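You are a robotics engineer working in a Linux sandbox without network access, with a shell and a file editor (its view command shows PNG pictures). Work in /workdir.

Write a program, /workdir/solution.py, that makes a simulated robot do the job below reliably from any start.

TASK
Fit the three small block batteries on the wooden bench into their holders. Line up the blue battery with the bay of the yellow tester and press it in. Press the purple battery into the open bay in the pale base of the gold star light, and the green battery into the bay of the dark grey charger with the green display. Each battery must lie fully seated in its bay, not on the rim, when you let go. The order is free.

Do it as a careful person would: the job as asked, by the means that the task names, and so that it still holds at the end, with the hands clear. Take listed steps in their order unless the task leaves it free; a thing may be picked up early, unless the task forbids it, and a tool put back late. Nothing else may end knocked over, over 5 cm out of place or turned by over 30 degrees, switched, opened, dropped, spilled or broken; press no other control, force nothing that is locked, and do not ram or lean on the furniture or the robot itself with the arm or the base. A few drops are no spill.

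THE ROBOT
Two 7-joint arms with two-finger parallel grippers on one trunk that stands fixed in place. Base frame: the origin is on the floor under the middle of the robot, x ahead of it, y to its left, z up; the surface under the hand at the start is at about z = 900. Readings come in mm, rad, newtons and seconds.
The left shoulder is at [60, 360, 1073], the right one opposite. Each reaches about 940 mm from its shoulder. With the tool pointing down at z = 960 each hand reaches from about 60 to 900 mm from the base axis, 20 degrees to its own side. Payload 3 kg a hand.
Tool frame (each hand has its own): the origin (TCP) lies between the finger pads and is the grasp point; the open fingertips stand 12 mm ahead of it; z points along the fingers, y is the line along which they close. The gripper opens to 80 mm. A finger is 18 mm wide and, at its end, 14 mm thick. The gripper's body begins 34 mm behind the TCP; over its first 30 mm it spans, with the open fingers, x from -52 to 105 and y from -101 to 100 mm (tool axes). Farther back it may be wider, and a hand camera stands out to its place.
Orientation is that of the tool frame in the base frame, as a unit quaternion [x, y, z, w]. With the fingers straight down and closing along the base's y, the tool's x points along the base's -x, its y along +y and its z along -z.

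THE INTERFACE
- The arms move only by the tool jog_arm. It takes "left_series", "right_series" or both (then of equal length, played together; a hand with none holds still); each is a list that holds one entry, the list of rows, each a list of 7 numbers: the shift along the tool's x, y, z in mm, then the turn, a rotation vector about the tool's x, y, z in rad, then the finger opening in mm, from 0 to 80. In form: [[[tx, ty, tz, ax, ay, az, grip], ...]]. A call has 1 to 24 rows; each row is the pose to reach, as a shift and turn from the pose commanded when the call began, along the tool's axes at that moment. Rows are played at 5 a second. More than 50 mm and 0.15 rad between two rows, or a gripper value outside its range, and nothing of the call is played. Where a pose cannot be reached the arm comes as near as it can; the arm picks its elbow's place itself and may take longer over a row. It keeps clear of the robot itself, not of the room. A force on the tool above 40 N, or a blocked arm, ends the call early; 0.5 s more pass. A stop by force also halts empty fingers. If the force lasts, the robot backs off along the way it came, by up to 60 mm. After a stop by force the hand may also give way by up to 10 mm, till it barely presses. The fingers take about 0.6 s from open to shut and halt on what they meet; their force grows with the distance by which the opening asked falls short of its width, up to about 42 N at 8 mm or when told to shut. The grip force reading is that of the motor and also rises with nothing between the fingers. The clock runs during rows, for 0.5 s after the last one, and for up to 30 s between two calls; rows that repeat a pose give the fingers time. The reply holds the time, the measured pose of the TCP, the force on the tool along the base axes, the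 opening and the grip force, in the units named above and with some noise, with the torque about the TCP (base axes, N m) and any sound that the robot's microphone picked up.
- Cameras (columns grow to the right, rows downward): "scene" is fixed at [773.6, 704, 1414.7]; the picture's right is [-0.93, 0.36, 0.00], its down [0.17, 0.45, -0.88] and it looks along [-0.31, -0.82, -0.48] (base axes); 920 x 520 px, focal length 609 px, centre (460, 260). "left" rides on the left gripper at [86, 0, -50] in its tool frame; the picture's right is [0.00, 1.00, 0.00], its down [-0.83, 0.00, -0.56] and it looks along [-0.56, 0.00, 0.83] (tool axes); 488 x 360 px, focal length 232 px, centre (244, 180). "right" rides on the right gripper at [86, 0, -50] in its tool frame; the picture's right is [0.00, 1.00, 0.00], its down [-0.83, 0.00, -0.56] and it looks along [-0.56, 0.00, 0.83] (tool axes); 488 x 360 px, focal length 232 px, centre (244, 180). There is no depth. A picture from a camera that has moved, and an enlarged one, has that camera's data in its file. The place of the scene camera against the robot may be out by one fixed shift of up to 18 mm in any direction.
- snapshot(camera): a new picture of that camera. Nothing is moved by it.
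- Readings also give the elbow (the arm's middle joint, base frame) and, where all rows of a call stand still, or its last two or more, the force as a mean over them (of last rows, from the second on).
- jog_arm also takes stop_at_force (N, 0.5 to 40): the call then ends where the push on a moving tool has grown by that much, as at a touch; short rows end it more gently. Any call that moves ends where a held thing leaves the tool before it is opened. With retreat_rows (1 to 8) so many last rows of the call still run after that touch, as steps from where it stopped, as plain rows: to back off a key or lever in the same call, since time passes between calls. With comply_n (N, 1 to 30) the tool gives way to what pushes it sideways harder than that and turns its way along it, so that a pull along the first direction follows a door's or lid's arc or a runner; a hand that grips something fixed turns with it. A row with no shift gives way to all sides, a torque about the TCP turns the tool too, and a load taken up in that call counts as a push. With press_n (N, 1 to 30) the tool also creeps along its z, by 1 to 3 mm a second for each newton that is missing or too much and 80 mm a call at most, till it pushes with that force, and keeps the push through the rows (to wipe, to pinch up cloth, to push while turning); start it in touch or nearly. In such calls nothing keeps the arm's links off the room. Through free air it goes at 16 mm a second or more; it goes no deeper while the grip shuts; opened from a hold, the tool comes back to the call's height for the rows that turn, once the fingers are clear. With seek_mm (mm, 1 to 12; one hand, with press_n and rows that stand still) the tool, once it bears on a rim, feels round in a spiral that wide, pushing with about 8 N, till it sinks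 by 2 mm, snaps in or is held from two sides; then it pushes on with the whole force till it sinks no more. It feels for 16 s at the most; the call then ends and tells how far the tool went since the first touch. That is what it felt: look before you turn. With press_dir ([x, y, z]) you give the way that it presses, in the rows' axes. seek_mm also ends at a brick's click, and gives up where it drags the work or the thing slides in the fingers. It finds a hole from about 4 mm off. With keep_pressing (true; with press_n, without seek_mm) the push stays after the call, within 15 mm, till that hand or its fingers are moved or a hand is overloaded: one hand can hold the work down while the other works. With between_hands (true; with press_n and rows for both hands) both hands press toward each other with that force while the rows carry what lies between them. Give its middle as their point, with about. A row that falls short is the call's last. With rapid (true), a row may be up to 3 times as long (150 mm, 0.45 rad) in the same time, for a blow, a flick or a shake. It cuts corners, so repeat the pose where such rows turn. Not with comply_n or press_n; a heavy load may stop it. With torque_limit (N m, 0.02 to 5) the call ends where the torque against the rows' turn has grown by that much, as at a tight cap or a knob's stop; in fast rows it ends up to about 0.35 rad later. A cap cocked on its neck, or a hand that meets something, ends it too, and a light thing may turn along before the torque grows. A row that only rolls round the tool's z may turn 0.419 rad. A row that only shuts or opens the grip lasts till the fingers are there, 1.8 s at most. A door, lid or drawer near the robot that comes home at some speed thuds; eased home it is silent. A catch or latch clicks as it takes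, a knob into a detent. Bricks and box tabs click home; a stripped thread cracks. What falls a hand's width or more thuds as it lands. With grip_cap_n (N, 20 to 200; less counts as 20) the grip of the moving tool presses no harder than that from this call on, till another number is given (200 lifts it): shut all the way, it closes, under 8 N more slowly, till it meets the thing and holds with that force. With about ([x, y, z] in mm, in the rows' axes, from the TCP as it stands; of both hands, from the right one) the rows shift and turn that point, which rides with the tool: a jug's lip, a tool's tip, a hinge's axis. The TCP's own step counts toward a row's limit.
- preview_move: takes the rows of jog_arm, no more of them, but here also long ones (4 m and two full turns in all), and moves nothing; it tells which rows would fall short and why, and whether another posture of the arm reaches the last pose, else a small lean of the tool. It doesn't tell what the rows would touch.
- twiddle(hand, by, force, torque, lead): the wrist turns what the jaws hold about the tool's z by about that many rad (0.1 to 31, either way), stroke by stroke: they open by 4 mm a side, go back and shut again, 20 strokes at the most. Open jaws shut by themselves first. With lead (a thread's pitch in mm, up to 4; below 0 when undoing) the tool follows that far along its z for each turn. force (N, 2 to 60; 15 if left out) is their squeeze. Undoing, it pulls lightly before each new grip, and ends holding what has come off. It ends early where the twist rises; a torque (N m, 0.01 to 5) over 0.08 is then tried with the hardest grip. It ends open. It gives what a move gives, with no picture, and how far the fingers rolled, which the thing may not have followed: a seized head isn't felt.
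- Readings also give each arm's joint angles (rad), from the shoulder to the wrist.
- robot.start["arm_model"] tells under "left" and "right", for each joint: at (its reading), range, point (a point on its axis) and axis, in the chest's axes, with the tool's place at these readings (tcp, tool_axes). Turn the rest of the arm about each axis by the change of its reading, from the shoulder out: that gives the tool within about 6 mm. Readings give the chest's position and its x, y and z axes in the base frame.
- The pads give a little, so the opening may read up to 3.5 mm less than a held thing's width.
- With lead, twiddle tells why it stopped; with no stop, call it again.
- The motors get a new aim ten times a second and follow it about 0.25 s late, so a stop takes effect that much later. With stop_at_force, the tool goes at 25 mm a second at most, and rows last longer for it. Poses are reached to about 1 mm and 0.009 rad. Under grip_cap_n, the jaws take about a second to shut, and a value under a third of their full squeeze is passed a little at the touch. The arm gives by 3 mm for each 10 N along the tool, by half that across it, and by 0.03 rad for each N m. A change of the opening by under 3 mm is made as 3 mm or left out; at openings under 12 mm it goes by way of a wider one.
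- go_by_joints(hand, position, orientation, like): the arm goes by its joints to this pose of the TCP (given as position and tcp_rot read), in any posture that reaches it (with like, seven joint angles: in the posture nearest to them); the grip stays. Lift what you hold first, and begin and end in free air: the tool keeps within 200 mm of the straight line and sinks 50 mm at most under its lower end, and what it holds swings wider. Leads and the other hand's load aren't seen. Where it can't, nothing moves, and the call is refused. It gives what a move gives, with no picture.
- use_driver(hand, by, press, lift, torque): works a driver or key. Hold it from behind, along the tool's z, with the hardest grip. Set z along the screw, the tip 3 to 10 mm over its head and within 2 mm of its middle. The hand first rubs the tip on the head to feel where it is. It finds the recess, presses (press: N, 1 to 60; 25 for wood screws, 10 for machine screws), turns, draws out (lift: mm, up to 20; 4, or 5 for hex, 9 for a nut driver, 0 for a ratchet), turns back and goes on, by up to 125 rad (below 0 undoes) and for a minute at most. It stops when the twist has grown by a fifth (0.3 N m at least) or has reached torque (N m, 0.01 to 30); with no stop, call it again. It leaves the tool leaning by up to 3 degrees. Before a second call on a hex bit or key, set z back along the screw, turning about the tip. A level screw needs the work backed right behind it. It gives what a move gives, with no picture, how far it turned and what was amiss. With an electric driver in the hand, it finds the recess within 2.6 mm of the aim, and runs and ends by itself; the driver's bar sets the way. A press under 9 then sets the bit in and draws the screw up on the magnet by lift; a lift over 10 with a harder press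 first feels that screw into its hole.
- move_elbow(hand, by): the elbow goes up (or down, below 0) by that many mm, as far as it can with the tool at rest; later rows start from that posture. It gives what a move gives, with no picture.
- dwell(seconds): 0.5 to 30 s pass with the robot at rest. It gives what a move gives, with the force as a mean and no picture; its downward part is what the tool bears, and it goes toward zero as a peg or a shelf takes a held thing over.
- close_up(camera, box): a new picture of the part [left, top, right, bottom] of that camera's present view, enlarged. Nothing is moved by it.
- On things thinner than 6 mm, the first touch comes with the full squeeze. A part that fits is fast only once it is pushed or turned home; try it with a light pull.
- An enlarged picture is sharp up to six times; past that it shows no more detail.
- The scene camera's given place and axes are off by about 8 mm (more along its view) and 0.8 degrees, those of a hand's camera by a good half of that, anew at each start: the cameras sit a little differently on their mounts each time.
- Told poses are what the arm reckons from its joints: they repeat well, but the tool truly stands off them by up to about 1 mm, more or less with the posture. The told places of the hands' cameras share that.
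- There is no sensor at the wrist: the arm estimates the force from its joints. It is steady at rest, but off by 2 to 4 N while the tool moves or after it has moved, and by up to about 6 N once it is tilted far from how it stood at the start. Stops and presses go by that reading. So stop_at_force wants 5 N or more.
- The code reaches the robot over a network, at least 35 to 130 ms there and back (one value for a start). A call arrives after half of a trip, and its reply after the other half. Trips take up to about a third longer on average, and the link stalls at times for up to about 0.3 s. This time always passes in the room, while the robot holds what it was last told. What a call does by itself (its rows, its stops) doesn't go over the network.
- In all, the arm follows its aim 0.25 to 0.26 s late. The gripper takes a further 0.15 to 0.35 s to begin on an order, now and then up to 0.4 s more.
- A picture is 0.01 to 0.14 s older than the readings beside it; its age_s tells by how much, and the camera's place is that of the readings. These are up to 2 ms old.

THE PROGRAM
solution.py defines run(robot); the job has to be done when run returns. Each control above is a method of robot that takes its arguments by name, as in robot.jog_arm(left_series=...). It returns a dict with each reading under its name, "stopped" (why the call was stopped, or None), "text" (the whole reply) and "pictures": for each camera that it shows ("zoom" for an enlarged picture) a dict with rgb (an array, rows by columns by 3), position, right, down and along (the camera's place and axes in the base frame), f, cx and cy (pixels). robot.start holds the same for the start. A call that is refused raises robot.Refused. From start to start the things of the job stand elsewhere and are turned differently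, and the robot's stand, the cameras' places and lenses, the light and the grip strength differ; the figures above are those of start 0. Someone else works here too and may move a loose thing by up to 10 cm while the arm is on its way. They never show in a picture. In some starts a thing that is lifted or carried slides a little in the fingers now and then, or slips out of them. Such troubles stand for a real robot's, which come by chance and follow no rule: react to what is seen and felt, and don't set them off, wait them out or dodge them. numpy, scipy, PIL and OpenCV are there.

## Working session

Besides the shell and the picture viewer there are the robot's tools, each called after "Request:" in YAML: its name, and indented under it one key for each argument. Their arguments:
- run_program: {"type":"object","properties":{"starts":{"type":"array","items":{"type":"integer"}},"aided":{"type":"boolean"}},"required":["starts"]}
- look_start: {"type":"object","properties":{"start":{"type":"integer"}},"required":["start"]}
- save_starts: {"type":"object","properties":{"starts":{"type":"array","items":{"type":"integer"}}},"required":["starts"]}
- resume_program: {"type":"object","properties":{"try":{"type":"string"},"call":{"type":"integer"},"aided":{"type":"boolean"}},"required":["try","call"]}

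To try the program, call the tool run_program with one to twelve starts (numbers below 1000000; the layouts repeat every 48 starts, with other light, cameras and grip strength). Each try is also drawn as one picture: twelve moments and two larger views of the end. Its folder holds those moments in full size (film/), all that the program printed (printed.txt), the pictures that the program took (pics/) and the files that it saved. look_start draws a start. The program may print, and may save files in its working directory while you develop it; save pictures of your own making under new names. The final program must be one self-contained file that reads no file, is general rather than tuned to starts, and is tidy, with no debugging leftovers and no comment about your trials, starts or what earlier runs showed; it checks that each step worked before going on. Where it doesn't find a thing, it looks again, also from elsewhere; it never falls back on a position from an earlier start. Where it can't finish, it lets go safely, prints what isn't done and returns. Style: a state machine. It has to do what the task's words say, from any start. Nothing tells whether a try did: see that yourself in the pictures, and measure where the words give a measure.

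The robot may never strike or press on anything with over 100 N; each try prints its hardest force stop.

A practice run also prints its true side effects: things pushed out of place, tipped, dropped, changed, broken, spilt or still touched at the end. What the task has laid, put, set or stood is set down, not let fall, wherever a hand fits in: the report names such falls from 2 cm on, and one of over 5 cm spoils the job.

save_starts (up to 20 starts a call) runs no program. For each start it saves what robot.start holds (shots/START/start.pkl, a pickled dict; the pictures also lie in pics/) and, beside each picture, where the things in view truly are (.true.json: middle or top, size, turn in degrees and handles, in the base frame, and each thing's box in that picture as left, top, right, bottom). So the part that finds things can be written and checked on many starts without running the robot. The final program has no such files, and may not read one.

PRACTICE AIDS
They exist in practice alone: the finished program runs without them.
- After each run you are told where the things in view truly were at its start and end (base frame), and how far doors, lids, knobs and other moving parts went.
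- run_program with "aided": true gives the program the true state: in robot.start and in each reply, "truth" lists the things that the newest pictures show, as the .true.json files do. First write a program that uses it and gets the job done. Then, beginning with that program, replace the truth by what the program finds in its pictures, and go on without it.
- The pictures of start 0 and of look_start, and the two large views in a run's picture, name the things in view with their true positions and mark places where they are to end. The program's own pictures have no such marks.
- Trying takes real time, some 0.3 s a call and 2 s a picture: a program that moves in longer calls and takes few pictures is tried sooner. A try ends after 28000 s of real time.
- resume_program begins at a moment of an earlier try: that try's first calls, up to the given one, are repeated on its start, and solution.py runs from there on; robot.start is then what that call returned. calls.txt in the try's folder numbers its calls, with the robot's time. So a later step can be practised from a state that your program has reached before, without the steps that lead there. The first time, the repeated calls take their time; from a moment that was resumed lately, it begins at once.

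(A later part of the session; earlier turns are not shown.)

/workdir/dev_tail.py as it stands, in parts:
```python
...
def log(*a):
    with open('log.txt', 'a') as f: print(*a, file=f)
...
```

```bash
        self.bring([above])
        hand.feel(raised(above, 1.5 - OVER_BAY), 1.6)
        if hand.stance[2] < above[2] - OVER_BAY + 5:
            hand.press_down(PRESS)
            battery = self.see_load(hand.look_at(place(bay, SEAT), 42))
            if battery is not None and is_seated(battery, bay):
                self.batteries[self.colour], self.load = battery, None
                hand.grip(BODY[0] + 11)
                hand.move(raised(hand.stance, HOVER))
                return self.check
        self.bring([raised(hand.stance, above[2] - hand.stance[2])])
        return self.miss(self.line_up)

    def check(self):
        """With the fingers off it, see from close above that the battery lies flat on the bay's floor."""
        hand, colour, bay = self.hand, self.colour, self.bays[self.colour]
        stance = [*place(bay, (0, -CAMERA_AHEAD, 62)), heading(bay) + 90, WORK_TILT]
        hand.move(hand.wound(stance))
        view = hand.look_at(place(bay, SEAT), 38)
        battery = fit_battery(view, colour, self.batteries[colour], [5, 5, 5, 0.1, 0.1, 0.1])
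        if battery is None:
            return self.locate
        self.batteries[colour] = battery = orient(view, battery, battery)
        if not is_seated(battery, bay):
            return self.plan
        self.seated.add(colour)
        return self.choose

    def withdraw(self):
        """Lift the empty hand clear."""
        self.load = None
        self.hand.move(raised(self.hand.stance, max(BENCH + 100 - self.hand.stance[2], 0)))
        return self.locate if self.colour in self.batteries else self.survey

    def recover(self):
        """After a hindrance: put a held battery down, or note where it left the hand, and look anew."""
        if self.load is None:
            return self.withdraw
        if self.hand.holds():
            return self.lay_out if self.hindrances < 3 else self.set_down
        self.batteries[self.colour] = self.hand.tool @ self.load
        return self.withdraw

    def abort(self):
        """The arm is hindered again and again: put down what it holds, and stop."""
        if self.load is not None and self.hand.holds():
            with suppress(Hindered):
                self.set_down()
        return self.finish

    def finish(self):
        for hand in self.hands:
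            with suppress(Hindered):
                self.park(hand)

    # ---- looking

    def missing(self):
        return [colour for colour in HOLDERS
                if colour not in self.given_up and not (colour in self.bays and colour in self.batteries)]

    def observe(self):
        """Note from a wide view what is new or has been moved; gives the batteries in view."""
        view, seen = self.hand.look(), []
        if not self.hand.calibrated:
            return seen
        for colour in HOLDERS:
            rough, known = find_holder(view, colour), self.bays.get(colour)
            if rough is not None and (known is None or norm((rough - known)[:2, 3]) > 15):
                bay = fit_bay(self.hand.look_at(rough[:3, 3], 55), rough)
                if bay is not None:
                    self.bays[colour] = bay
                elif known is not None and norm((rough - known)[:2, 3]) > 30:
                    self.bays[colour] = rough
        for colour in HOLDERS:
            rough, misfit = spot_battery(view, colour, self.bays)
            known = self.batteries.get(colour)
            if rough is not None and (colour != self.colour or self.load is None):
                seen.append(colour)
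                if known is None or colour == self.colour or misfit < 3 and norm((rough - known)[:2, 3]) > 8:
                    self.batteries[colour] = rough
        return seen

    def see_load(self, view):
        """Where the held battery is, which may have slid in the fingers; None if it is not seen there."""
        battery = fit_battery(view, self.colour, view.tool @ self.load, [3, 3, 3, 0.12, 0.02, 0.03])
        if battery is not None:
            self.load = inv(view.tool) @ battery
        return battery

    # ---- moving

    def hand_for(self, point):
        return self.hands[0 if point[1] > 0 else 1]

    def take(self, hand):
        """Make this the hand at work, with the other one out of its way."""
        for other in self.hands:
            if other is not hand:
                self.park(other)
        self.hand = hand

    def park(self, hand):
        if norm(hand.stance - hand.rest) > 10:
            self.hand = hand
            self.bring(self.way(hand, hand.stance, hand.rest, hand.width))

    def travel(self, hand, stance, opening):
        """Take the empty hand to a stance, with the fingers that far open before it comes down."""
        self.take(hand)
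        way = self.way(hand, hand.stance, stance, 80)
        if way is None:
            raise NoWay
        if hand.stance[2] < way[0][2] - 20:
            hand.move(way.pop(0))
        hand.opening = float(opening)
        hand.move(*way)

    def go_above(self, point):
        """Have a camera look straight down on a point, or as nearly so as there is room."""
        hand = self.hand_for(point)
        for back, yaw in product((CAMERA_AHEAD, 60, 100), (hand.bearing(point), 0)):
            x, y, _ = place(level(point, yaw), (-back, 0, 0))
            with suppress(NoWay):
                return self.travel(hand, [x, y, TRAVEL_HEIGHT, yaw, WORK_TILT], 80)
        raise NoWay

    def bring(self, way):
        """Follow a way; a load must still be in the fingers at its end."""
        if way is None:
            raise NoWay
        self.hand.move(*way)
        if self.load is not None and not self.hand.holds():
            raise Hindered('the battery slipped out')

    def before_bay(self, distance, along=0.0):
        """The stance that holds the battery in line with its bay, that far in front and above the rim."""
        bay = self.bays[self.colour]
        middle = place(bay, SEAT + (along, -distance, OVER_BAY))
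        return stance_for(self.hand, self.load, WORK_TILT, middle, heading(bay))

    def miss(self, again):
        """Try a state again, or after three misses put the battery down to start afresh."""
        self.misses += 1
        return again if self.misses < 3 else self.lay_out

    # ---- planning

    def obstacles(self):
        boxes = [(bay, np.array([x0, y0, -50]), np.array([x1, y1, top]))
                 for colour, bay in self.bays.items() for x0, x1, y0, y1, top in HOLDERS[colour].blocks]
        half = BODY / 2 + (TERMINALS, 1, 1)
        return boxes + [(pose, -half, half) for colour, pose in self.batteries.items() if colour != self.colour]

    def way(self, hand, start, goal, opening, load=None):
        """An empty hand travels high; a battery is carried just over what lies in its way."""
        lowest = TRAVEL_HEIGHT if load is None else min(start[2] + 15, BENCH + 45)
        return find_way(hand, start, np.asarray(goal, float), hand_points(opening, load), self.obstacles(), lowest)

    def bay_grips(self, battery):
        """The grips by which a battery at this pose can go straight into its bay."""
        bay, grips = self.bays[self.colour], []
        if slant(battery) < 8 and abs(wrap(heading(battery) - heading(bay))) < 45:
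            for hand in sorted(self.hands, key=lambda hand: -hand.outward * bay[1, 3]):
                grip = Grip(hand, 0, 1, WORK_TILT, HIGH_GRIP, 7)
                stances = [grip_stance(grip, pose) for pose in (battery, bay @ frame(SEAT + (0, 0, OVER_BAY)))]
                if hand.leeway(stances).min() > 5 and clearance(stances[0], hand_points(60), self.obstacles()) > 5:
                    grips.append(grip)
        return grips

    def spots(self, hand, load, tilt):
        """Stances that set a held battery down before its holder, with their costs, the best first.

        A battery whose label is not up is also rolled over in the hand, so that it tips a face on.
        """
        bay, options = self.bays[self.colour], []
        label_up = (tool_pose([0, 0, 0, 0, tilt]) @ load)[2, 2] > 0.7
        for end_tilt in [tilt] + [end for end in (tilt - 70, tilt + 70) if -26 < end < 46 and not label_up]:
            held = tool_pose([0, 0, 0, 0, end_tilt]) @ load
            half_height = np.abs(held[2, :3]) @ BODY / 2
            for x, y, twist in product(range(-150, 151, 50), (-165, -200), (0, -30, 30, -90, 90, 180)):
                middle = [*place(bay, (x, y, 0))[:2], BENCH + half_height]
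                stance = stance_for(hand, load, end_tilt, middle, heading(bay) + twist)
                cost = abs(x) / 40 - y / 50 + abs(twist) / 15 + 25 * (abs(twist) > 45) - 40 * held[2, 2]
                options.append((cost, stance))
        costs, stances = (np.array(column) for column in zip(*options))
        obstacles = self.obstacles()
        gaps = clearance(stances, hand_points(60, load), obstacles)
        around = np.min([clearance(raised(stances, BENCH + 10 - stances[0, 2]), np.zeros((1, 3)), obstacles)], axis=0)
        leeway = np.minimum(hand.leeway(stances), hand.leeway(raised(stances, 40)))
        costs = costs - np.minimum(gaps, 15) - np.minimum(leeway, 20) / 4 - np.minimum(around, 50) / 2
        usable = (gaps > 4) & (leeway > 0) & (stances[:, 2] - tip_drop(stances[:, 4]) > BENCH + 1)
        return [(costs[i], stances[i]) for i in np.argsort(costs) if usable[i]]

    def lay_out_plans(self, battery):
        """Pairs of a grip and a stance to set the battery down, the best first."""
        obstacles, ranked, plans = self.obstacles(), [], []
        axes = np.delete(np.arange(3), np.abs(battery[2, :3]).argmax())
        for hand, axis, height, gap in product(self.hands, axes, (3, 6.5, 10.5), (7, 3.5)):
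            grips = [Grip(hand, axis, sign, tilt, height, gap) for sign in (1, -1) for tilt in range(-25, 46, 5)]
            stances, points = np.array([grip_stance(grip, battery) for grip in grips]), hand_points(grip_opening(grips[0]))
            gaps = clearance(stances, points, obstacles)
            leeway = hand.leeway(raised(stances, HOVER))
            sideways = place(tool_pose(stances), points)[..., 1] * np.sign(battery[1, 3])
            costs = (-2 * np.minimum(gaps, 8) - np.minimum(leeway, 20) / 4 + np.abs(stances[:, 4]) / 10 + height / 2
                     + (axis == 0) - gap / 2 + sideways.max(1) / 40 + 2 * (hand is not self.hand))
            ranked += [(cost, grip) for cost, grip, ok in zip(costs, grips, (gaps > 0.5) & (leeway > 0)) if ok]
        kinds = set()
        for cost, grip in sorted(ranked, key=lambda entry: entry[0]):
            rolls = slant(battery) > 45 and grip.tilt in (-25, 45)
            kind = grip.hand, grip.axis, grip.sign, (grip.tilt, grip.height) if rolls else grip.tilt // 25
            if kind not in kinds:
                kinds.add(kind)
                load = inv(tool_pose(grip_stance(grip, battery))) @ battery
                plans += [(cost + more, grip, spot) for more, spot in self.spots(grip.hand, load, grip.tilt)[:1]]
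        for _, grip, spot in sorted(plans, key=lambda plan: plan[0]):
            yield grip, spot

    def can_do(self, grip, spot):
        """Whether there is a way to the grip, and from there to the spot if one is given."""
        hand, battery = grip.hand, self.batteries[self.colour]
        stance = grip_stance(grip, battery)
        there = self.way(hand, hand.stance, stance, 80)
        load = inv(tool_pose(stance)) @ battery
        onward = [stance] if spot is None else self.way(hand, stance, spot, grip_width(grip), load)
        return bool(there and onward) and hand.reaches(there + onward)


def run(robot):
    Job(robot).run()
E
python - <<'E'
s=open('/workdir/p1_vision.py').read()
s=s.replace("from itertools import product","from contextlib import suppress\nfrom itertools import chain, islice, product")
open('/workdir/p1_vision.py','w').write(s)
s=open('/workdir/p2_motion.py').read()
s=s.replace('''    """A move was refused, stopped or fell short, or there is no way for it."""
''','''    """A move was refused, was stopped or fell short, or its load slipped out."""


class NoWay(Hindered):
    """No clear way in reach leads to the goal."""
''')
open('/workdir/p2_motion.py','w').write(s)
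E
cat > dev_tail.py <<'E'


# ======== development only
import time as _time, traceback as _tb
np.set_printoptions(precision=1, suppress=True, linewidth=200)
def log(*a):
    with open('log.txt', 'a') as f: print(*a, file=f)
def _p(P): return None if P is None else '%s yaw %.1f sl %.1f' % (P[:3, 3], heading(P), slant(P))
def _wrap_state(name):
    f = getattr(Job, name)
    def g(self):
        t = _time.process_time(); log('==', name, self.colour, self.hand.side, self.hand.stance)
        try: r = f(self)
        except Hindered as e: log('   HINDERED', repr(e)); raise
        except Exception: log('CRASH', _tb.format_exc()); raise
        if name == 'plan' and self.grip: log('   grip', self.grip.hand.side, self.grip[1:], 'for_bay', self.for_bay, 'cpu %.1f' % (_time.process_time() - t))
        if name == 'pick_up': log('   width', self.hand.width, self.hand.squeeze)
        return r
    g.__name__ = name; setattr(Job, name, g)
for _n in STATES: _wrap_state(_n)
def _wrap_fn(name, show):
    f = globals()[name]
    def g(*a):
        r = f(*a); show(a, r); return r
    globals()[name] = g
def _show_bat(a, r):
    s = '' if r is None else 'h %.1f' % (a[0].tool[2, 3] - tip_drop(np.degrees(np.arctan2(a[0].tool[2, 0], -a[0].tool[2, 2]))) - underside(r))
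    log('   bat', _p(r), s, '' if r is not None else 'guess ' + _p(a[2]))
_wrap_fn('fit_battery', _show_bat)
_wrap_fn('fit_bay', lambda a, r: log('   bay', _p(r), '' if r is not None else 'guess ' + _p(a[1])))
_wrap_fn('calibrate', lambda a, r: log('   cal', None if r is None else step_between(CAMERA_MOUNT, r)[:3]))
_wrap_fn('is_seated', lambda a, r: log('   seated', r, place(inv(a[1]), a[0][:3, 3]) - SEAT))
_call = Hand.call
def _call2(self, control, steps, **o):
    r = _call(self, control, steps, **o)
    if 'fall short' in r['text']: log('   PREVIEW', r['text'][:230].replace('\n', ' '))
    elif r.get('stopped') or 'out of reach' in r['text']: log('   STOP', r.get('stopped'), r.get(self.side + '_position'), r.get(self.side + '_force'), r.get(self.side + '_gripper_width'), r['text'][:160].replace('\n', ' '))
    elif 'press_n' in o: log('   press', r[self.side + '_position'], r[self.side + '_force'], r[self.side + '_gripper_width'])
    return r
Hand.call = _call2
E
cat > build.sh <<'E'
cd /workdir
cat p1_vision.py p2_motion.py p3_job.py > final.py
cp final.py solution.py
if [ "$1" != final ]; then
python - >> solution.py <<'P'
import re
s=open('p3_job.py').read(); s=s[s.index('# ---- states'):s.index('# ---- looking')]
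print('STATES =',re.findall(r'def (\w+)\(self\)',s))
P
cat dev_tail.py $1 >> solution.py; fi
python -c "import solution"
E
sh build.sh && cat > t16.py <<'E'
# offline planning over all layouts
import pickle,time,sys
from final import *
from lay import layout
np.set_printoptions(precision=0,suppress=True,linewidth=190)
class R: pass
for s in range(48):
    r=R(); r.start=pickle.load(open(f'shots/{s}/start.pkl','rb')); J=Job(r); th,b=layout(s)
    for c,n in(('blue','battery tester bay'),('green','battery charger bay'),('purple','star light battery bay')):
        J.bays[c]=level(np.add(th[n]['top'],(0,0,.7)),th[n]['yaw']); J.batteries[c]=level([*b[c]['centre'][:2],908.25],b[c]['yaw'])@frame((-1.8,0,0))
    out=[]; t=time.time()
    for h in J.hands: h.reaches=lambda w:True; h.stance=h.rest
    for c in HOLDERS:
        J.colour=c; B=J.batteries[c]; J.hand=J.hand_for(B[:3,3]); res='NONE'
        for k,(g,spot) in enumerate(islice(chain([(g,None) for g in J.bay_grips(B)],J.lay_out_plans(B)),12)):
            if J.can_do(g,spot):
                st=grip_stance(g,B); cl=clearance(st,hand_points(grip_opening(g)),J.obstacles())
                res='direct' if spot is None else '%s%s a%d t%d h%.0f g%.0f c%.0f l%.0f'%('#%d '%k if k else '',g.hand.side[0],g.axis,g.tilt,g.height,g.gap,cl,g.hand.leeway(raised(st,30)))
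                if spot is not None:
                    E=tool_pose(spot)@inv(tool_pose(st))@B; o=place(inv(J.bays[c]),E[:3,3])
                    if not J.bay_grips(E): res+=' AGAIN'
                break
        out.append('%-34s'%res); J.batteries[c]=J.bays[c]@frame(SEAT)
    print('%2d'%s,''.join(out),round(time.time()-t,1))
E
python t16.py
```

```text
 0 direct                            l a1 t0 h3 g7 c50 l93             r a1 t0 h3 g7 c27 l50              1.0
 1 l a0 t0 h3 g7 c12 l41             direct                            direct                             0.6
 2 l a0 t0 h3 g7 c32 l119            direct                            r a1 t0 h3 g7 c50 l76              1.0
 3 l a0 t0 h3 g7 c19 l20             r a1 t0 h3 g7 c50 l48             r a1 t0 h3 g7 c50 l37              1.2
 4 l a1 t0 h3 g7 c22 l14             direct                            r a1 t0 h3 g7 c50 l27              0.8
 5 l a0 t0 h3 g7 c50 l148            l a1 t0 h3 g7 c27 l61             r a1 t0 h3 g7 c50 l28              1.5
 6 l a0 t0 h3 g7 c19 l22             r a0 t0 h3 g7 c34 l93             r a1 t0 h3 g7 c50 l132             1.4
 7 direct                            #2 r a0 t10 h3 g7 c10 l48         r a1 t0 h3 g7 c20 l100             0.7
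 8 l a0 t0 h3 g7 c50 l25             #7 l a1 t25 h10 g7 c7 l19         r a1 t0 h3 g7 c50 l47              1.4
 9 l a1 t0 h3 g7 c33 l60             direct                            direct                             0.5
10 l a0 t0 h3 g7 c50 l67             NONE                              r a1 t0 h3 g7 c50 l35              1.2
11 #8 l a1 t-5 h10 g4 c6 l58         r a1 t0 h3 g7 c50 l105            r a0 t0 h3 g7 c10 l60              1.5
12 l a0 t0 h3 g7 c19 l51             l a1 t0 h3 g7 c19 l106            r a0 t0 h3 g7 c50 l79              1.4
13 l a0 t0 h3 g7 c17 l40             direct                            direct                             0.5
14 l a0 t0 h3 g7 c25 l131            direct                            r a1 t0 h3 g7 c22 l15              0.9
15 l a0 t0 h3 g7 c50 l138            r a1 t0 h3 g7 c50 l32             r a1 t0 h3 g7 c50 l79              1.5
16 l a1 t0 h3 g7 c50 l28             l a1 t0 h3 g7 c50 l87             NONE                               1.2
17 direct                            r a1 t0 h3 g7 c32 l91             r a1 t0 h3 g7 c50 l30              1.1
18 l a0 t0 h3 g7 c8 l37              r a0 t0 h3 g7 c17 l45             r a1 t0 h3 g7 c27 l124             1.5
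19 r a1 t-5 h3 g7 c20 l101           l a1 t0 h3 g7 c50 l43             r a1 t0 h3 g7 c50 l13              1.6
20 direct                            l a1 t0 h3 g7 c29 l83             r a1 t0 h3 g7 c39 l30              1.2
21 l a0 t0 h3 g7 c45 l154            direct                            r a1 t0 h3 g7 c50 l124             1.1
22 l a0 t0 h3 g7 c41 l147            r a1 t0 h3 g7 c17 l53             r a1 t0 h3 g7 c50 l137             1.3
23 NONE                              r a1 t0 h3 g7 c32 l57             r a1 t0 h3 g7 c50 l93              1.4
24 l a1 t0 h3 g7 c18 l67             l a1 t0 h3 g7 c19 l96             r a1 t0 h3 g7 c47 l28              1.5
25 l a0 t0 h3 g7 c50 l15             r a1 t0 h3 g7 c50 l56             r a1 t5 h3 g7 c16 l29              1.6
26 l a1 t0 h3 g7 c19 l35             r a1 t0 h3 g7 c47 l54             r a1 t0 h3 g7 c50 l154             1.4
27 #6 l a0 t25 h10 g7 c1 l52         r a1 t0 h3 g7 c35 l114            r a1 t0 h3 g7 c50 l55              1.8
28 l a0 t0 h3 g7 c14 l45             l a0 t-10 h3 g7 c9 l59            direct                             1.0
29 l a0 t0 h3 g7 c35 l95             r a1 t0 h3 g7 c25 l57             r a1 t0 h3 g7 c50 l136             1.6
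30 l a0 t0 h3 g7 c19 l29             direct                            direct                             0.5
31 l a1 t0 h3 g7 c50 l24             l a0 t0 h3 g7 c50 l95             r a1 t0 h3 g7 c15 l62              1.4
32 l a1 t0 h3 g7 c39 l37             r a0 t0 h3 g7 c31 l43             r a1 t0 h3 g7 c33 l114             1.5
33 l a0 t0 h3 g7 c50 l41             NONE                              r a0 t0 h3 g7 c50 l78              0.9
34 r a1 t-5 h3 g7 c19 l50            r a1 t0 h3 g7 c32 l48             r a1 t0 h3 g7 c50 l128             1.5
35 l a0 t0 h3 g7 c15 l157            direct                            r a1 t0 h3 g7 c50 l140             0.9
36 direct                            direct                            r a0 t0 h3 g7 c44 l77              0.6
37 l a0 t0 h3 g7 c50 l70             l a0 t0 h3 g7 c17 l43             r a0 t0 h3 g7 c21 l88              1.6
38 l a0 t0 h3 g7 c19 l106            l a0 t0 h3 g7 c50 l85             r a0 t0 h3 g7 c17 l92              1.4
39 NONE                              r a0 t0 h3 g7 c24 l38             r a1 t0 h3 g7 c37 l112             1.5
40 l a1 t0 h3 g7 c32 l50             l a0 t-5 h3 g7 c27 l52            direct                             1.0
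41 l a0 t0 h3 g7 c17 l95             direct                            r a0 t0 h3 g7 c50 l95              1.0
42 l a0 t0 h3 g7 c50 l134            r a1 t0 h3 g7 c17 l18             direct                             1.1
43 l a1 t-5 h3 g7 c48 l89            l a1 t0 h3 g7 c19 l82             r a1 t0 h3 g7 c50 l88              1.3
44 l a1 t0 h3 g7 c19 l24             l a0 t0 h3 g7 c50 l42             r a1 t-5 h3 g7 c8 l41              1.5
45 NONE                              r a1 t0 h3 g7 c50 l64             r a1 t0 h3 g7 c50 l100             1.4
46 l a0 t0 h3 g7 c19 l128            r a1 t0 h3 g7 c50 l30             r a0 t0 h3 g7 c50 l74              1.5
47 direct                            l a1 t0 h3 g7 c50 l23             r a1 t0 h3 g7 c50 l53              1.0
```

Request:
run_program:
  starts: [97,99]
  aided: true

```text
start 97: the program ran to its end; ended at 208 s after 139 calls; force stops 0; side effects: none; picture: runs/013_start97/film.png
truly, at the start (base frame, mm): rechargeable battery middle [687.0, 93.0, 908.0], turned -41.0 degrees; battery tester bay top [853.0, 250.0, 930.0], turned -90.0 degrees; rechargeable battery middle [817.0, -85.0, 908.0], turned -70.0 degrees; star light battery bay top [843.0, -245.0, 922.0], turned -90.0 degrees; rechargeable battery middle [716.0, -59.0, 908.0], turned -66.0 degrees; battery charger bay top [830.0, 40.0, 932.0], turned -90.0 degrees; battery tester test key middle [762.0, 250.0, 931.0], slid to -0.0 (shut 0.0, open 2.0); hire bench second drawer middle [701.0, -93.0, 797.0], slid to 0.0 (shut 0.0, open 320.0); star light battery lid middle [881.0, -245.0, 954.0], turned to 85.0 degrees (shut 0.0, open 85.0); star marquee light middle [878.0, -280.0, 1075.0], turned -90.0 degrees; battery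 tester middle [808.0, 250.0, 921.0], turned -90.0 degrees; star marquee light power switch middle [833.0, -340.0, 923.0], slid to -0.0 (shut 0.0, open 2.0); battery charger middle [810.0, 40.0, 922.0], turned -90.0 degrees
truly, at the end (base frame, mm): rechargeable battery middle [854.0, 250.0, 939.0], turned -90.0 degrees; battery tester bay top [853.0, 250.0, 930.0], turned -90.0 degrees; rechargeable battery middle [844.0, -245.0, 931.0], turned -90.0 degrees; star light battery bay top [843.0, -245.0, 922.0], turned -90.0 degrees; rechargeable battery middle [830.0, 39.0, 941.0], turned -90.0 degrees; battery charger bay top [830.0, 40.0, 932.0], turned -90.0 degrees; bubble mix beaker middle [618.0, 650.0, 970.0], turned 180.0 degrees; battery tester test key middle [762.0, 250.0, 931.0], slid to -0.0 (shut 0.0, open 2.0); star marquee light power switch middle [833.0, -340.0, 923.0], slid to -0.0 (shut 0.0, open 2.0); bubble wand wheel middle [873.0, 570.0, 1060.0], turned to 0.0 degrees (shut 0.0, open 360.0); battery tester middle [808.0, 250.0, 921.0], turned -90.0 degrees; bubble feed cup middle [843.0, 570.0, 951.0], turned -180.0 degrees
truly, parts that move: battery tester test key slides from 0 (shut) to 2 (open) mm: -0 at the start, -0 to -0 on the way, -0 at the end; hire bench second drawer slides from 0 (shut) to 320 (open) mm: 0 at the start, 0 to 0 on the way, 0 at the end; star light battery lid turns from 0 (shut) to 85 (open) degrees: 85 at the start, 85 to 85 on the way, 85 at the end; star marquee light power switch slides from 0 (shut) to 2 (open) mm: -0 at the start, -0 to -0 on the way, -0 at the end; bubble machine power switch slides from 0 (shut) to 2 (open) mm: -0 at the start, -0 to -0 on the way, -0 at the end; bubble wand wheel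 turns from 0 (shut) to 360 (open) degrees: 0 at the start, 0 to 0 on the way, 0 at the end; hire bench first drawer slides from 0 (shut) to 320 (open) mm: 0 at the start, 0 to 0 on the way, 0 at the end; mirror ball globe turns from 0 (shut) to 360 (open) degrees: -0 at the start, -0 to -0 on the way, -0 at the end

start 99: the program ran to its end; ended at 499 s after 325 calls; force stops 0; side effects: none; picture: runs/013_start99/film.png
truly, at the start (base frame, mm): rechargeable battery middle [698.0, 292.0, 908.0], turned -3.0 degrees; battery tester bay top [903.0, 200.0, 930.0], turned -90.0 degrees; rechargeable battery middle [665.0, -449.0, 908.0], turned 95.0 degrees; star light battery bay top [893.0, -295.0, 922.0], turned -90.0 degrees; rechargeable battery middle [646.0, -194.0, 908.0], turned -9.0 degrees; battery charger bay top [880.0, -10.0, 932.0], turned -90.0 degrees; battery tester test key middle [812.0, 200.0, 931.0], slid to -0.0 (shut 0.0, open 2.0); battery tester middle [858.0, 200.0, 921.0], turned -90.0 degrees
truly, at the end (base frame, mm): rechargeable battery middle [904.0, 199.0, 939.0], turned -90.0 degrees; battery tester bay top [903.0, 200.0, 930.0], turned -90.0 degrees; rechargeable battery middle [895.0, -293.0, 931.0], turned -90.0 degrees; star light battery bay top [894.0, -294.0, 922.0], turned -90.0 degrees; rechargeable battery middle [880.0, -10.0, 941.0], turned -90.0 degrees; battery charger bay top [880.0, -10.0, 932.0], turned -90.0 degrees; battery tester test key middle [812.0, 200.0, 931.0], slid to -0.0 (shut 0.0, open 2.0); star marquee light power switch middle [883.0, -389.0, 923.0], slid to -0.0 (shut 0.0, open 2.0)
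truly, parts that move: battery tester test key slides from 0 (shut) to 2 (open) mm: -0 at the start, -0 to -0 on the way, -0 at the end; star marquee light power switch slides from 0 (shut) to 2 (open) mm: -0 at the start, -0 to -0 on the way, -0 at the end; hire bench first drawer slides from 0 (shut) to 320 (open) mm: 0 at the start, 0 to 0 on the way, 0 at the end; star light battery lid turns from 0 (shut) to 85 (open) degrees: 85 at the start, 85 to 85 on the way, 85 at the end; hire bench second drawer slides from 0 (shut) to 320 (open) mm: 0 at the start, 0 to 0 on the way, 0 at the end; mirror ball globe turns from 0 (shut) to 360 (open) degrees: -0 at the start, -0 to -0 on the way, -0 at the end
```

```bash
cd /workdir
cut -c1-150 runs/013_start97/log.txt | head -75; echo; wc -l runs/013_start99/log.txt; grep -n -e HINDER -e STOP -e PREVIEW -e None -e 'False' runs/013_start99/log.txt | cut -c1-260 | head -50
```

```text
== survey None left [ 530.5  199.5 1216.6  180.     0.1]
   cal [-1.  -0.7 -3.3]
   bay [851.2 250.3 931.2] yaw -89.8 sl 0.0 
   bay [827.9  42.4 933.9] yaw -90.0 sl 0.0 
   cal [ 1.5  2.4 -7.7]
   bay None guess [836.4  27.6 932.7] yaw -72.0 sl 0.0
   bay [ 841.4 -244.4  923.1] yaw -90.1 sl 0.0 
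== choose None right [ 688.8 -260.2 1130.3    0.    42.1]
== locate blue right [ 688.8 -260.2 1130.3    0.    42.1]
   bat [684.8  94.7 908.6] yaw 139.2 sl 0.3 h 135.1 
== plan blue left [ 657.7  107.  1050.5  -22.9   42.2]
   grip left (np.int64(0), -1, 0, 3, 7) for_bay False cpu 0.6
== approach blue left [ 657.7  107.  1050.5  -22.9   42.2]
   bat [684.4  94.5 907.9] yaw -40.9 sl 0.3 h 33.8 
== pick_up blue left [685.9  93.2 914.8 229.1   0. ]
   width 47.3 39.3
== lay_out blue left [685.9  93.2 914.8 229.1   0. ]
== set_down blue left [651.2 247.6 927.2 180.2   0. ]
== withdraw blue left [651.2 247.6 914.1 180.2   0. ]
== locate blue left [ 651.2  247.6 1000.   180.2    0. ]
   bat [651.  249.5 908.3] yaw 90.5 sl 0.1 h 135.6 
== plan blue left [ 621.3  255.2 1050.7  -10.7   41.6]
   grip left (0, 1, 42, 11.7, 7) for_bay True cpu 0.0
== approach blue left [ 621.3  255.2 1050.7  -10.7   41.6]
   bat [651.2 249.8 907.8] yaw -89.5 sl 0.0 h 41.6 
   bat [650.9 249.9 907.2] yaw -89.4 sl 0.2 h 12.6 
   bat [651.  249.6 907.2] yaw -89.5 sl 0.4 h 11.5 
== pick_up blue left [651.  249.3 925.5   0.6  41.7]
   width 42.9 39.3
== carry blue left [651.  249.3 925.5   0.6  41.7]
   bay [851.1 250.9 930.6] yaw -89.9 sl 0.0 
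== line_up blue left [725.5 252.6 974.2   0.2  42.1]
   bay [851.9 250.6 930.1] yaw -90.0 sl 0.0 
   bat [816.7 252.6 953.4] yaw -90.1 sl 0.4 h 13.0 
== insert blue left [817.5 252.5 973.1   0.2  42.1]
   press [854.0, 251.9, 956.0] [-2.5, 1.1, 12.0] 42.9
   bat [849.7 252.  936.8] yaw -90.0 sl 1.0 h 12.7 
   seated True [ 0.7 -2.1 -1.5]
   HINDERED Hindered('fell short')
== recover blue left [852.9 252.1 979.1   0.3  41.8]
== withdraw blue left [852.9 252.1 979.1   0.3  41.8]
== locate blue left [ 852.9  252.1 1000.     0.3   41.8]
   bat [853.3 251.8 937.6] yaw 90.0 sl 0.5 h 106.5 
== check blue left [ 819.5  256.2 1050.8   -7.8   42.1]
   bat [853.4 252.3 937.7] yaw -90.0 sl 4.1 h 47.5 
   seated True [ 0.3  1.5 -0.6]
== choose blue left [821.5 250.2 992.    0.   42. ]
== locate green left [821.5 250.2 992.    0.   42. ]
   bat [714.2 -56.6 908.1] yaw 114.1 sl 0.5 h 134.4 
== plan green right [ 686.4  -67.9 1049.3   24.8   42. ]
   grip left (0, 1, 42, 11.7, 7) for_bay True cpu 0.0
== approach green left [ 500.  420. 1150.    0.   42.]
   bat [714.3 -57.1 908. ] yaw -65.8 sl 0.5 h 42.4 
   bat [714.  -56.9 907.4] yaw -65.8 sl 0.4 h 12.3 
   bat [714.  -57.1 907.3] yaw -65.8 sl 0.2 h 11.2 
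== pick_up green left [714.5 -57.4 925.3  24.1  41.9]
   width 42.9 38.5
== carry green left [714.5 -57.4 925.3  24.1  41.9]
   bay [828.   40.2 932.5] yaw -90.0 sl 0.0 
== line_up green left [702.   45.4 975.9  -0.   42.1]
   bay [829.2  40.3 932.2] yaw -90.2 sl 0.0 
   bat [794.2  41.9 956. ] yaw -89.8 sl 2.4 h 12.3 
== insert green left [794.9  41.9 975.   -0.   42.1]
   press [831.0, 41.8, 965.1] [1.0, -0.4, 4.9] 42.9
   bat [828.6  42.  940.1] yaw -90.5 sl 2.8 h 11.5 
   seated True [ 0.3 -0.6 -0.4]
== check green left [829.1  42.  988.4  -0.5  42.1]
   bat [828.9  41.4 940. ] yaw -90.4 sl 1.9 h 47.4 
   seated True [ 0.9 -0.3 -0.5]
== choose green left [799.   41.  994.2  -0.   42. ]
== locate purple left [799.   41.  994.2  -0.   42. ]
   bat [815.5 -82.5 911.1] yaw 109.5 sl 0.2 h 132.4 
== plan purple right [ 787.1  -90.1 1050.3   20.5   42. ]
   grip right (0, 1, 42, 11.7, 7) for_bay True cpu 0.0
== approach purple right [ 787.1  -90.1 1050.3   20.5   42. ]

268 runs/013_start99/log.txt
1:== survey None left [ 490.2  177.7 1168.1  180.    -0. ]
7:== choose None right [ 690.3 -259.6 1130.4    0.1   42.1]
11:   grip left (np.int64(0), -1, 0, 3, 7) for_bay False cpu 0.4
20:   bay None guess [857.2  27.2 932.7] yaw -2.0 sl 0.0
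46:   grip right (np.int64(1), 1, 0, 3, 7) for_bay False cpu 0.4
55:   STOP None [558.3, -208.2, 1050.6] [0.4, -0.7, 0.9] 80.0 clock: 136.7 left_position: [498.5, 419.3, 1148.3] left_tcp_rot: [0.933, 0.002, 0.36, -0.002] left_force: [-0.8, -0.5, 2.4] left_wrist_torque: [0.09, 0.19, 0.21
56:   HINDERED Hindered('fell short')
63:   grip right (np.int64(1), -1, 0, 3, 7) for_bay False cpu 0.4
87:   STOP stopped in row 11 (right hand): the force on the tool changed by as much as was asked; the commanded pose now lies on the row's line, as far along as the tool got [881.2, -7.2, 967.5] [-0.6, -0.4, 3.0] 43.2 clock: 189.9 left_position: [498.5, 419.2,
92:   STOP stopped in row 11 (right hand): the force on the tool changed by as much as was asked; the commanded pose now lies on the row's line, as far along as the tool got [881.8, -6.4, 967.3] [-0.1, -0.5, 3.8] 43.2 clock: 195.9 left_position: [498.6, 419.2,
107:   grip right (np.int64(1), -1, 0, 3, 7) for_bay False cpu 0.4
136:   seated False [ 0.   0.4 -0.6]
138:   grip right (np.int64(0), -1, -20, 3, 7) for_bay False cpu 0.2
148:   seated False [-0.9  2.  -0.5]
150:   grip right (np.int64(0), -1, -20, 3, 7) for_bay False cpu 0.2
153:   STOP stopped in row 7 (right hand): the force on the tool changed by as much as was asked; the commanded pose now lies on the row's line, as far along as the tool got [892.9, -292.9, 942.5] [-0.7, 0.2, 1.4] 60.6 clock: 330.9 left_position: [498.6, 419.1
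159:   seated False [-0.5  0.7 -0.2]
161:   grip right (np.int64(0), -1, -20, 3, 7) for_bay False cpu 0.2
171:   seated False [-1.   2.2 -0.4]
173:   grip right (np.int64(0), -1, -20, 3, 7) for_bay False cpu 0.2
183:   seated False [-1.3  1.3 -0.3]
185:   grip right (np.int64(0), -1, -20, 3, 7) for_bay False cpu 0.1
190:   seated False [-1.4  1.1 -0.4]
192:   grip right (np.int64(0), -1, -20, 3, 7) for_bay False cpu 0.1
197:   seated False [-1.6  1.3 -0.4]
199:   grip right (np.int64(0), -1, -20, 3, 7) for_bay False cpu 0.2
204:   seated False [-1.6  1.  -0.4]
206:   grip right (np.int64(0), -1, -20, 3, 7) for_bay False cpu 0.1
211:   seated False [-1.5  1.1 -0.1]
213:   grip right (np.int64(0), -1, -20, 3, 7) for_bay False cpu 0.1
218:   seated False [-1.6  2.3 -0.4]
220:   grip right (np.int64(0), -1, -20, 3, 7) for_bay False cpu 0.2
225:   seated False [-1.3  2.4 -0.2]
227:   grip right (np.int64(0), -1, -20, 3, 7) for_bay False cpu 0.2
232:   seated False [-1.4  2.4 -0.3]
234:   grip right (np.int64(0), -1, -20, 3, 7) for_bay False cpu 0.2
239:   seated False [-1.5  2.3 -0.1]
241:   grip right (np.int64(0), -1, -20, 3, 7) for_bay False cpu 0.2
246:   seated False [-1.5  2.3 -0.6]
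248:   grip right (np.int64(0), -1, -20, 3, 7) for_bay False cpu 0.2
```

```bash
cd /workdir && sed -n '52,58p;78,152p' runs/013_start99/log.txt | cut -c1-130; tail -5 runs/013_start99/log.txt; cat runs/013_start99/printed.txt | head -5; tail -32 runs/013_start97/log.txt | cut -c1-100 | head -18; grep -n 'out of reach' runs/013_start99/calls.txt | head -2 | cut -c1-400; ls runs/013_start99/pics | grep png | tr '\n' ' '
```

```text
== set_down green right [ 801.4 -136.   927.2 -182.     0. ]
== withdraw green right [ 801.4 -136.   914.1 -182.     0. ]
== locate green right [ 801.4 -136.  1000.  -182.     0. ]
   STOP None [558.3, -208.2, 1050.6] [0.4, -0.7, 0.9] 80.0 clock: 136.7 left_position: [498.5, 419.3, 1148.3] left_tcp_rot: [0.933
   HINDERED Hindered('fell short')
== recover green right [ 558.3 -208.2 1050.6   13.5   41. ]
== withdraw green right [ 558.3 -208.2 1050.6   13.5   41. ]
   bat [716.3 -11.7 908.4] yaw -90.3 sl 0.3 h 11.5 
== pick_up green right [716.  -12.  926.6  -0.3  42. ]
   width 43.2 25.1
== carry green right [716.  -12.  926.6  -0.3  42. ]
   bay [879.9 -10.1 933.8] yaw -90.3 sl 0.0 
== line_up green right [755.9  -7.9 976.7  -0.3  42.1]
   bay [880.5  -9.9 933.2] yaw -90.3 sl 0.0 
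   bat [844.6  -8.3 957.4] yaw -90.1 sl 1.2 h 12.4 
== insert green right [845.9  -8.3 976.6  -0.3  41.6]
   STOP stopped in row 11 (right hand): the force on the tool changed by as much as was asked; the commanded pose now lies on the 
== line_up green right [881.2  -7.2 976.7  -0.3  42.3]
   bay [880.9 -10.  933.4] yaw -90.3 sl 0.0 
   bat [847.5  -8.6 957.9] yaw -90.8 sl 1.2 h 11.9 
== insert green right [848.5  -8.8 976.6  -0.6  42. ]
   STOP stopped in row 11 (right hand): the force on the tool changed by as much as was asked; the commanded pose now lies on the 
== line_up green right [881.8  -6.4 976.3   0.   41.9]
   bay [880.6 -10.  933.4] yaw -90.1 sl 0.0 
   bat [847.2  -8.  957.6] yaw -90.0 sl 1.0 h 12.3 
== insert green right [848.3  -8.1 976.7  -0.   42. ]
   press [881.9, -8.2, 961.0] [-0.9, 0.1, 11.3] 42.9
   bat [880.9  -8.5 940.5] yaw -90.1 sl 1.6 h 14.1 
   seated True [ 0.4  0.4 -1.1]
== check green right [881.9  -8.5 991.4   0.   42.5]
   bat [881.5  -8.5 941.5] yaw -90.1 sl 2.7 h 42.3 
   seated True [ 0.4  0.9 -0.2]
== choose green right [850.2 -10.5 990.6  -0.3  41.7]
== locate purple right [850.2 -10.5 990.6  -0.3  41.7]
   bat [ 666.2 -450.8  910.2] yaw 95.0 sl 0.1 h 135.1 
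== plan purple right [ 636.2 -445.1 1052.    -8.5   42. ]
   grip right (np.int64(1), -1, 0, 3, 7) for_bay False cpu 0.4
== approach purple right [ 636.2 -445.1 1052.    -8.5   42. ]
   bat [ 665.7 -451.3  908.4] yaw 94.9 sl 0.2 h 33.9 
== pick_up purple right [ 665.7 -451.3  915.3 -265.1    0. ]
   width 25.4 24.5
== lay_out purple right [ 665.7 -451.3  915.3 -265.1    0. ]
== set_down purple right [ 727.4 -293.6  927.2  -90.3    0. ]
== withdraw purple right [ 727.4 -293.6  914.1  -90.3    0. ]
== locate purple right [ 727.4 -293.6 1000.   -90.3    0. ]
   bat [ 728.  -292.5  909.9] yaw 89.7 sl 0.2 h 134.2 
== plan purple right [ 697.6 -296.5 1050.9    5.4   41.8]
   grip right (0, 1, 42, 11.7, 7) for_bay True cpu 0.0
== approach purple right [ 697.6 -296.5 1050.9    5.4   41.8]
   bat [ 728.2 -292.9  909.4] yaw -90.3 sl 0.2 h 41.9 
   bat [ 727.8 -292.8  908.8] yaw -90.1 sl 0.1 h 12.8 
   bat [ 727.8 -293.1  908.7] yaw -90.2 sl 0.2 h 11.5 
== pick_up purple right [ 728.4 -293.2  927.    -0.1   42. ]
   width 43.2 24.1
== carry purple right [ 728.4 -293.2  927.    -0.1   42. ]
   bay [ 892.8 -295.2  923.9] yaw -90.3 sl 0.0 
== line_up purple right [ 768.1 -291.1  967.9   -0.1   42.3]
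   bay [ 893.3 -294.9  923.3] yaw -90.2 sl 0.0 
   bat [ 856.9 -293.8  947.2] yaw -90.4 sl 1.4 h 12.3 
== insert purple right [ 857.9 -293.8  966.2   -0.2   42. ]
   press [895.4, -292.7, 949.4] [-2.0, 0.3, 11.4] 43.2
   bat [ 895.1 -293.7  932.7] yaw -90.2 sl 0.7 h 10.2 
   seated True [0.8 1.8 1.2]
== check purple right [ 895.1 -293.1  979.7   -0.2   42.2]
   bat [ 893.7 -292.9  930.9] yaw -90.2 sl 6.8 h 43.5 
   seated False [ 0.   0.4 -0.6]
== plan purple right [ 862.8 -295.2  981.2   -0.2   41.9]
   grip right (np.int64(0), -1, -20, 3, 7) for_bay False cpu 0.2
== approach purple right [ 862.8 -295.2  981.2   -0.2   41.9]
   bat [ 895.4 -293.3  931.7] yaw -91.0 sl 5.5 h 31.6 
== pick_up purple right [ 895.3 -295.3  940.9 -181.   -20. ]
   width 60.8 0.0
== withdraw purple right [ 895.3 -295.3  940.9 -181.   -20. ]
== locate purple right [ 895.3 -295.3 1000.  -181.   -20. ]
   bat [ 894.4 -292.3  930.6] yaw 89.7 sl 0.5 h 112.4 
== check purple right [ 865.1 -295.5 1049.8    4.5   42.1]
   bat [ 895.3 -292.1  931.1] yaw -90.4 sl 6.0 h 47.9 
   seated False [-0.9  2.  -0.5]
== plan purple right [ 863.7 -294.5  985.7    0.1   42. ]
   grip right (np.int64(0), -1, -20, 3, 7) for_bay False cpu 0.2
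== approach purple right [ 863.7 -294.5  985.7    0.1   42. ]
   bat [ 892.4 -292.4  931.5] yaw -90.1 sl 5.2 h 32.1 
== check green right [ 854.2  -20.9 1050.1   23.1   42. ]
   bat [881.1  -8.2 941.4] yaw -90.0 sl 0.9 h 47.5 
   seated True [ 0.2  0.6 -0.2]
== choose green right [850.4 -10.1 995.7  -0.2  42.1]
== finish green right [850.4 -10.1 995.7  -0.2  42.1]
== insert purple right [ 807.7 -242.7  964.3   -0.4   41.9]
   press [844.5, -242.6, 949.1] [-0.6, 0.6, 11.3] 42.9
   bat [ 844.5 -243.   932.6] yaw -90.3 sl 1.9 h 10.0 
   seated True [0.6 2.  1.3]
== check purple right [ 843.9 -242.3  979.4   -0.3   42.3]
   bat [ 842.9 -241.9  931.1] yaw -90.2 sl 2.7 h 42.0 
   seated True [-0.5  0.4 -0.1]
== choose purple right [ 811.8 -244.6  979.8   -0.3   41.9]
== choose purple right [ 811.8 -244.6  979.8   -0.3   41.9]
== locate blue right [ 811.8 -244.6  979.8   -0.3   41.9]
   bat [853.4 251.2 938.3] yaw 90.0 sl 0.4 h 105.1 
== check blue left [ 824.4  256.  1050.2   -8.    41.9]
   bat [854.3 253.2 955.3] yaw -89.9 sl 9.5 h 29.4 
   seated False [-0.6  2.5 16.9]
== plan blue left [821.7 250.9 991.4  -0.2  42.3]
   grip left (np.int64(0), 1, 10, 3, 7) for_bay False cpu 0.2
== approach blue left [821.7 250.9 991.4  -0.2  42.3]
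   bat None  guess [854.3 253.2 955.3] yaw -89.9 sl 9.5
000_left.png 000_right.png 000_scene.png 007_left.png 008_zoom.png 009_zoom.png 013_right.png 014_zoom.png 018_left.png 019_zoom.png 026_zoom.png 042_left.png 043_zoom.png 044_zoom.png 048_zoom.png 052_zoom.png 054_zoom.png 058_zoom.png 060_zoom.png 066_zoom.png 071_zoom.png 075_right.png 076_zoom.png 081_zoom.png 100_right.png 101_zoom.png 102_zoom.png 105_zoom.png 121_right.png 122_zoom.png 125_zoom.png 129_zoom.png 131_zoom.png 134_zoom.png 136_zoom.png 142_zoom.png 147_zoom.png 153_zoom.png 157_zoom.png 161_right.png 162_zoom.png 168_zoom.png 183_right.png 184_zoom.png 188_zoom.png 191_zoom.png 193_zoom.png 196_zoom.png 198_zoom.png 204_zoom.png 208_zoom.png 215_zoom.png 226_right.png 227_zoom.png 229_zoom.png 236_zoom.png 245_right.png 246_zoom.png 248_zoom.png 255_zoom.png 266_right.png 267_zoom.png 269_zoom.png 275_zoom.png 286_right.png 287_zoom.png 289_zoom.png 292_right.png 293_zoom.png 295_zoom.png 299_right.png 300_zoom.png 302_zoom.png 305_right.png 306_zoom.png 308_zoom.png 311_right.png 312_zoom.png 314_zoom.png 317_right.png 318_zoom.png 320_zoom.png 324_right.png 325_zoom.png 327_zoom.png 330_right.png 331_zoom.png 333_zoom.png 336_right.png 337_zoom.png 339_zoom.png 342_right.png 343_zoom.png 345_zoom.png 348_right.png 349_zoom.png 352_zoom.png 355_left.png 356_zoom.png 358_zoom.png 361_right.png 362_zoom.png 364_zoom.png 
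```

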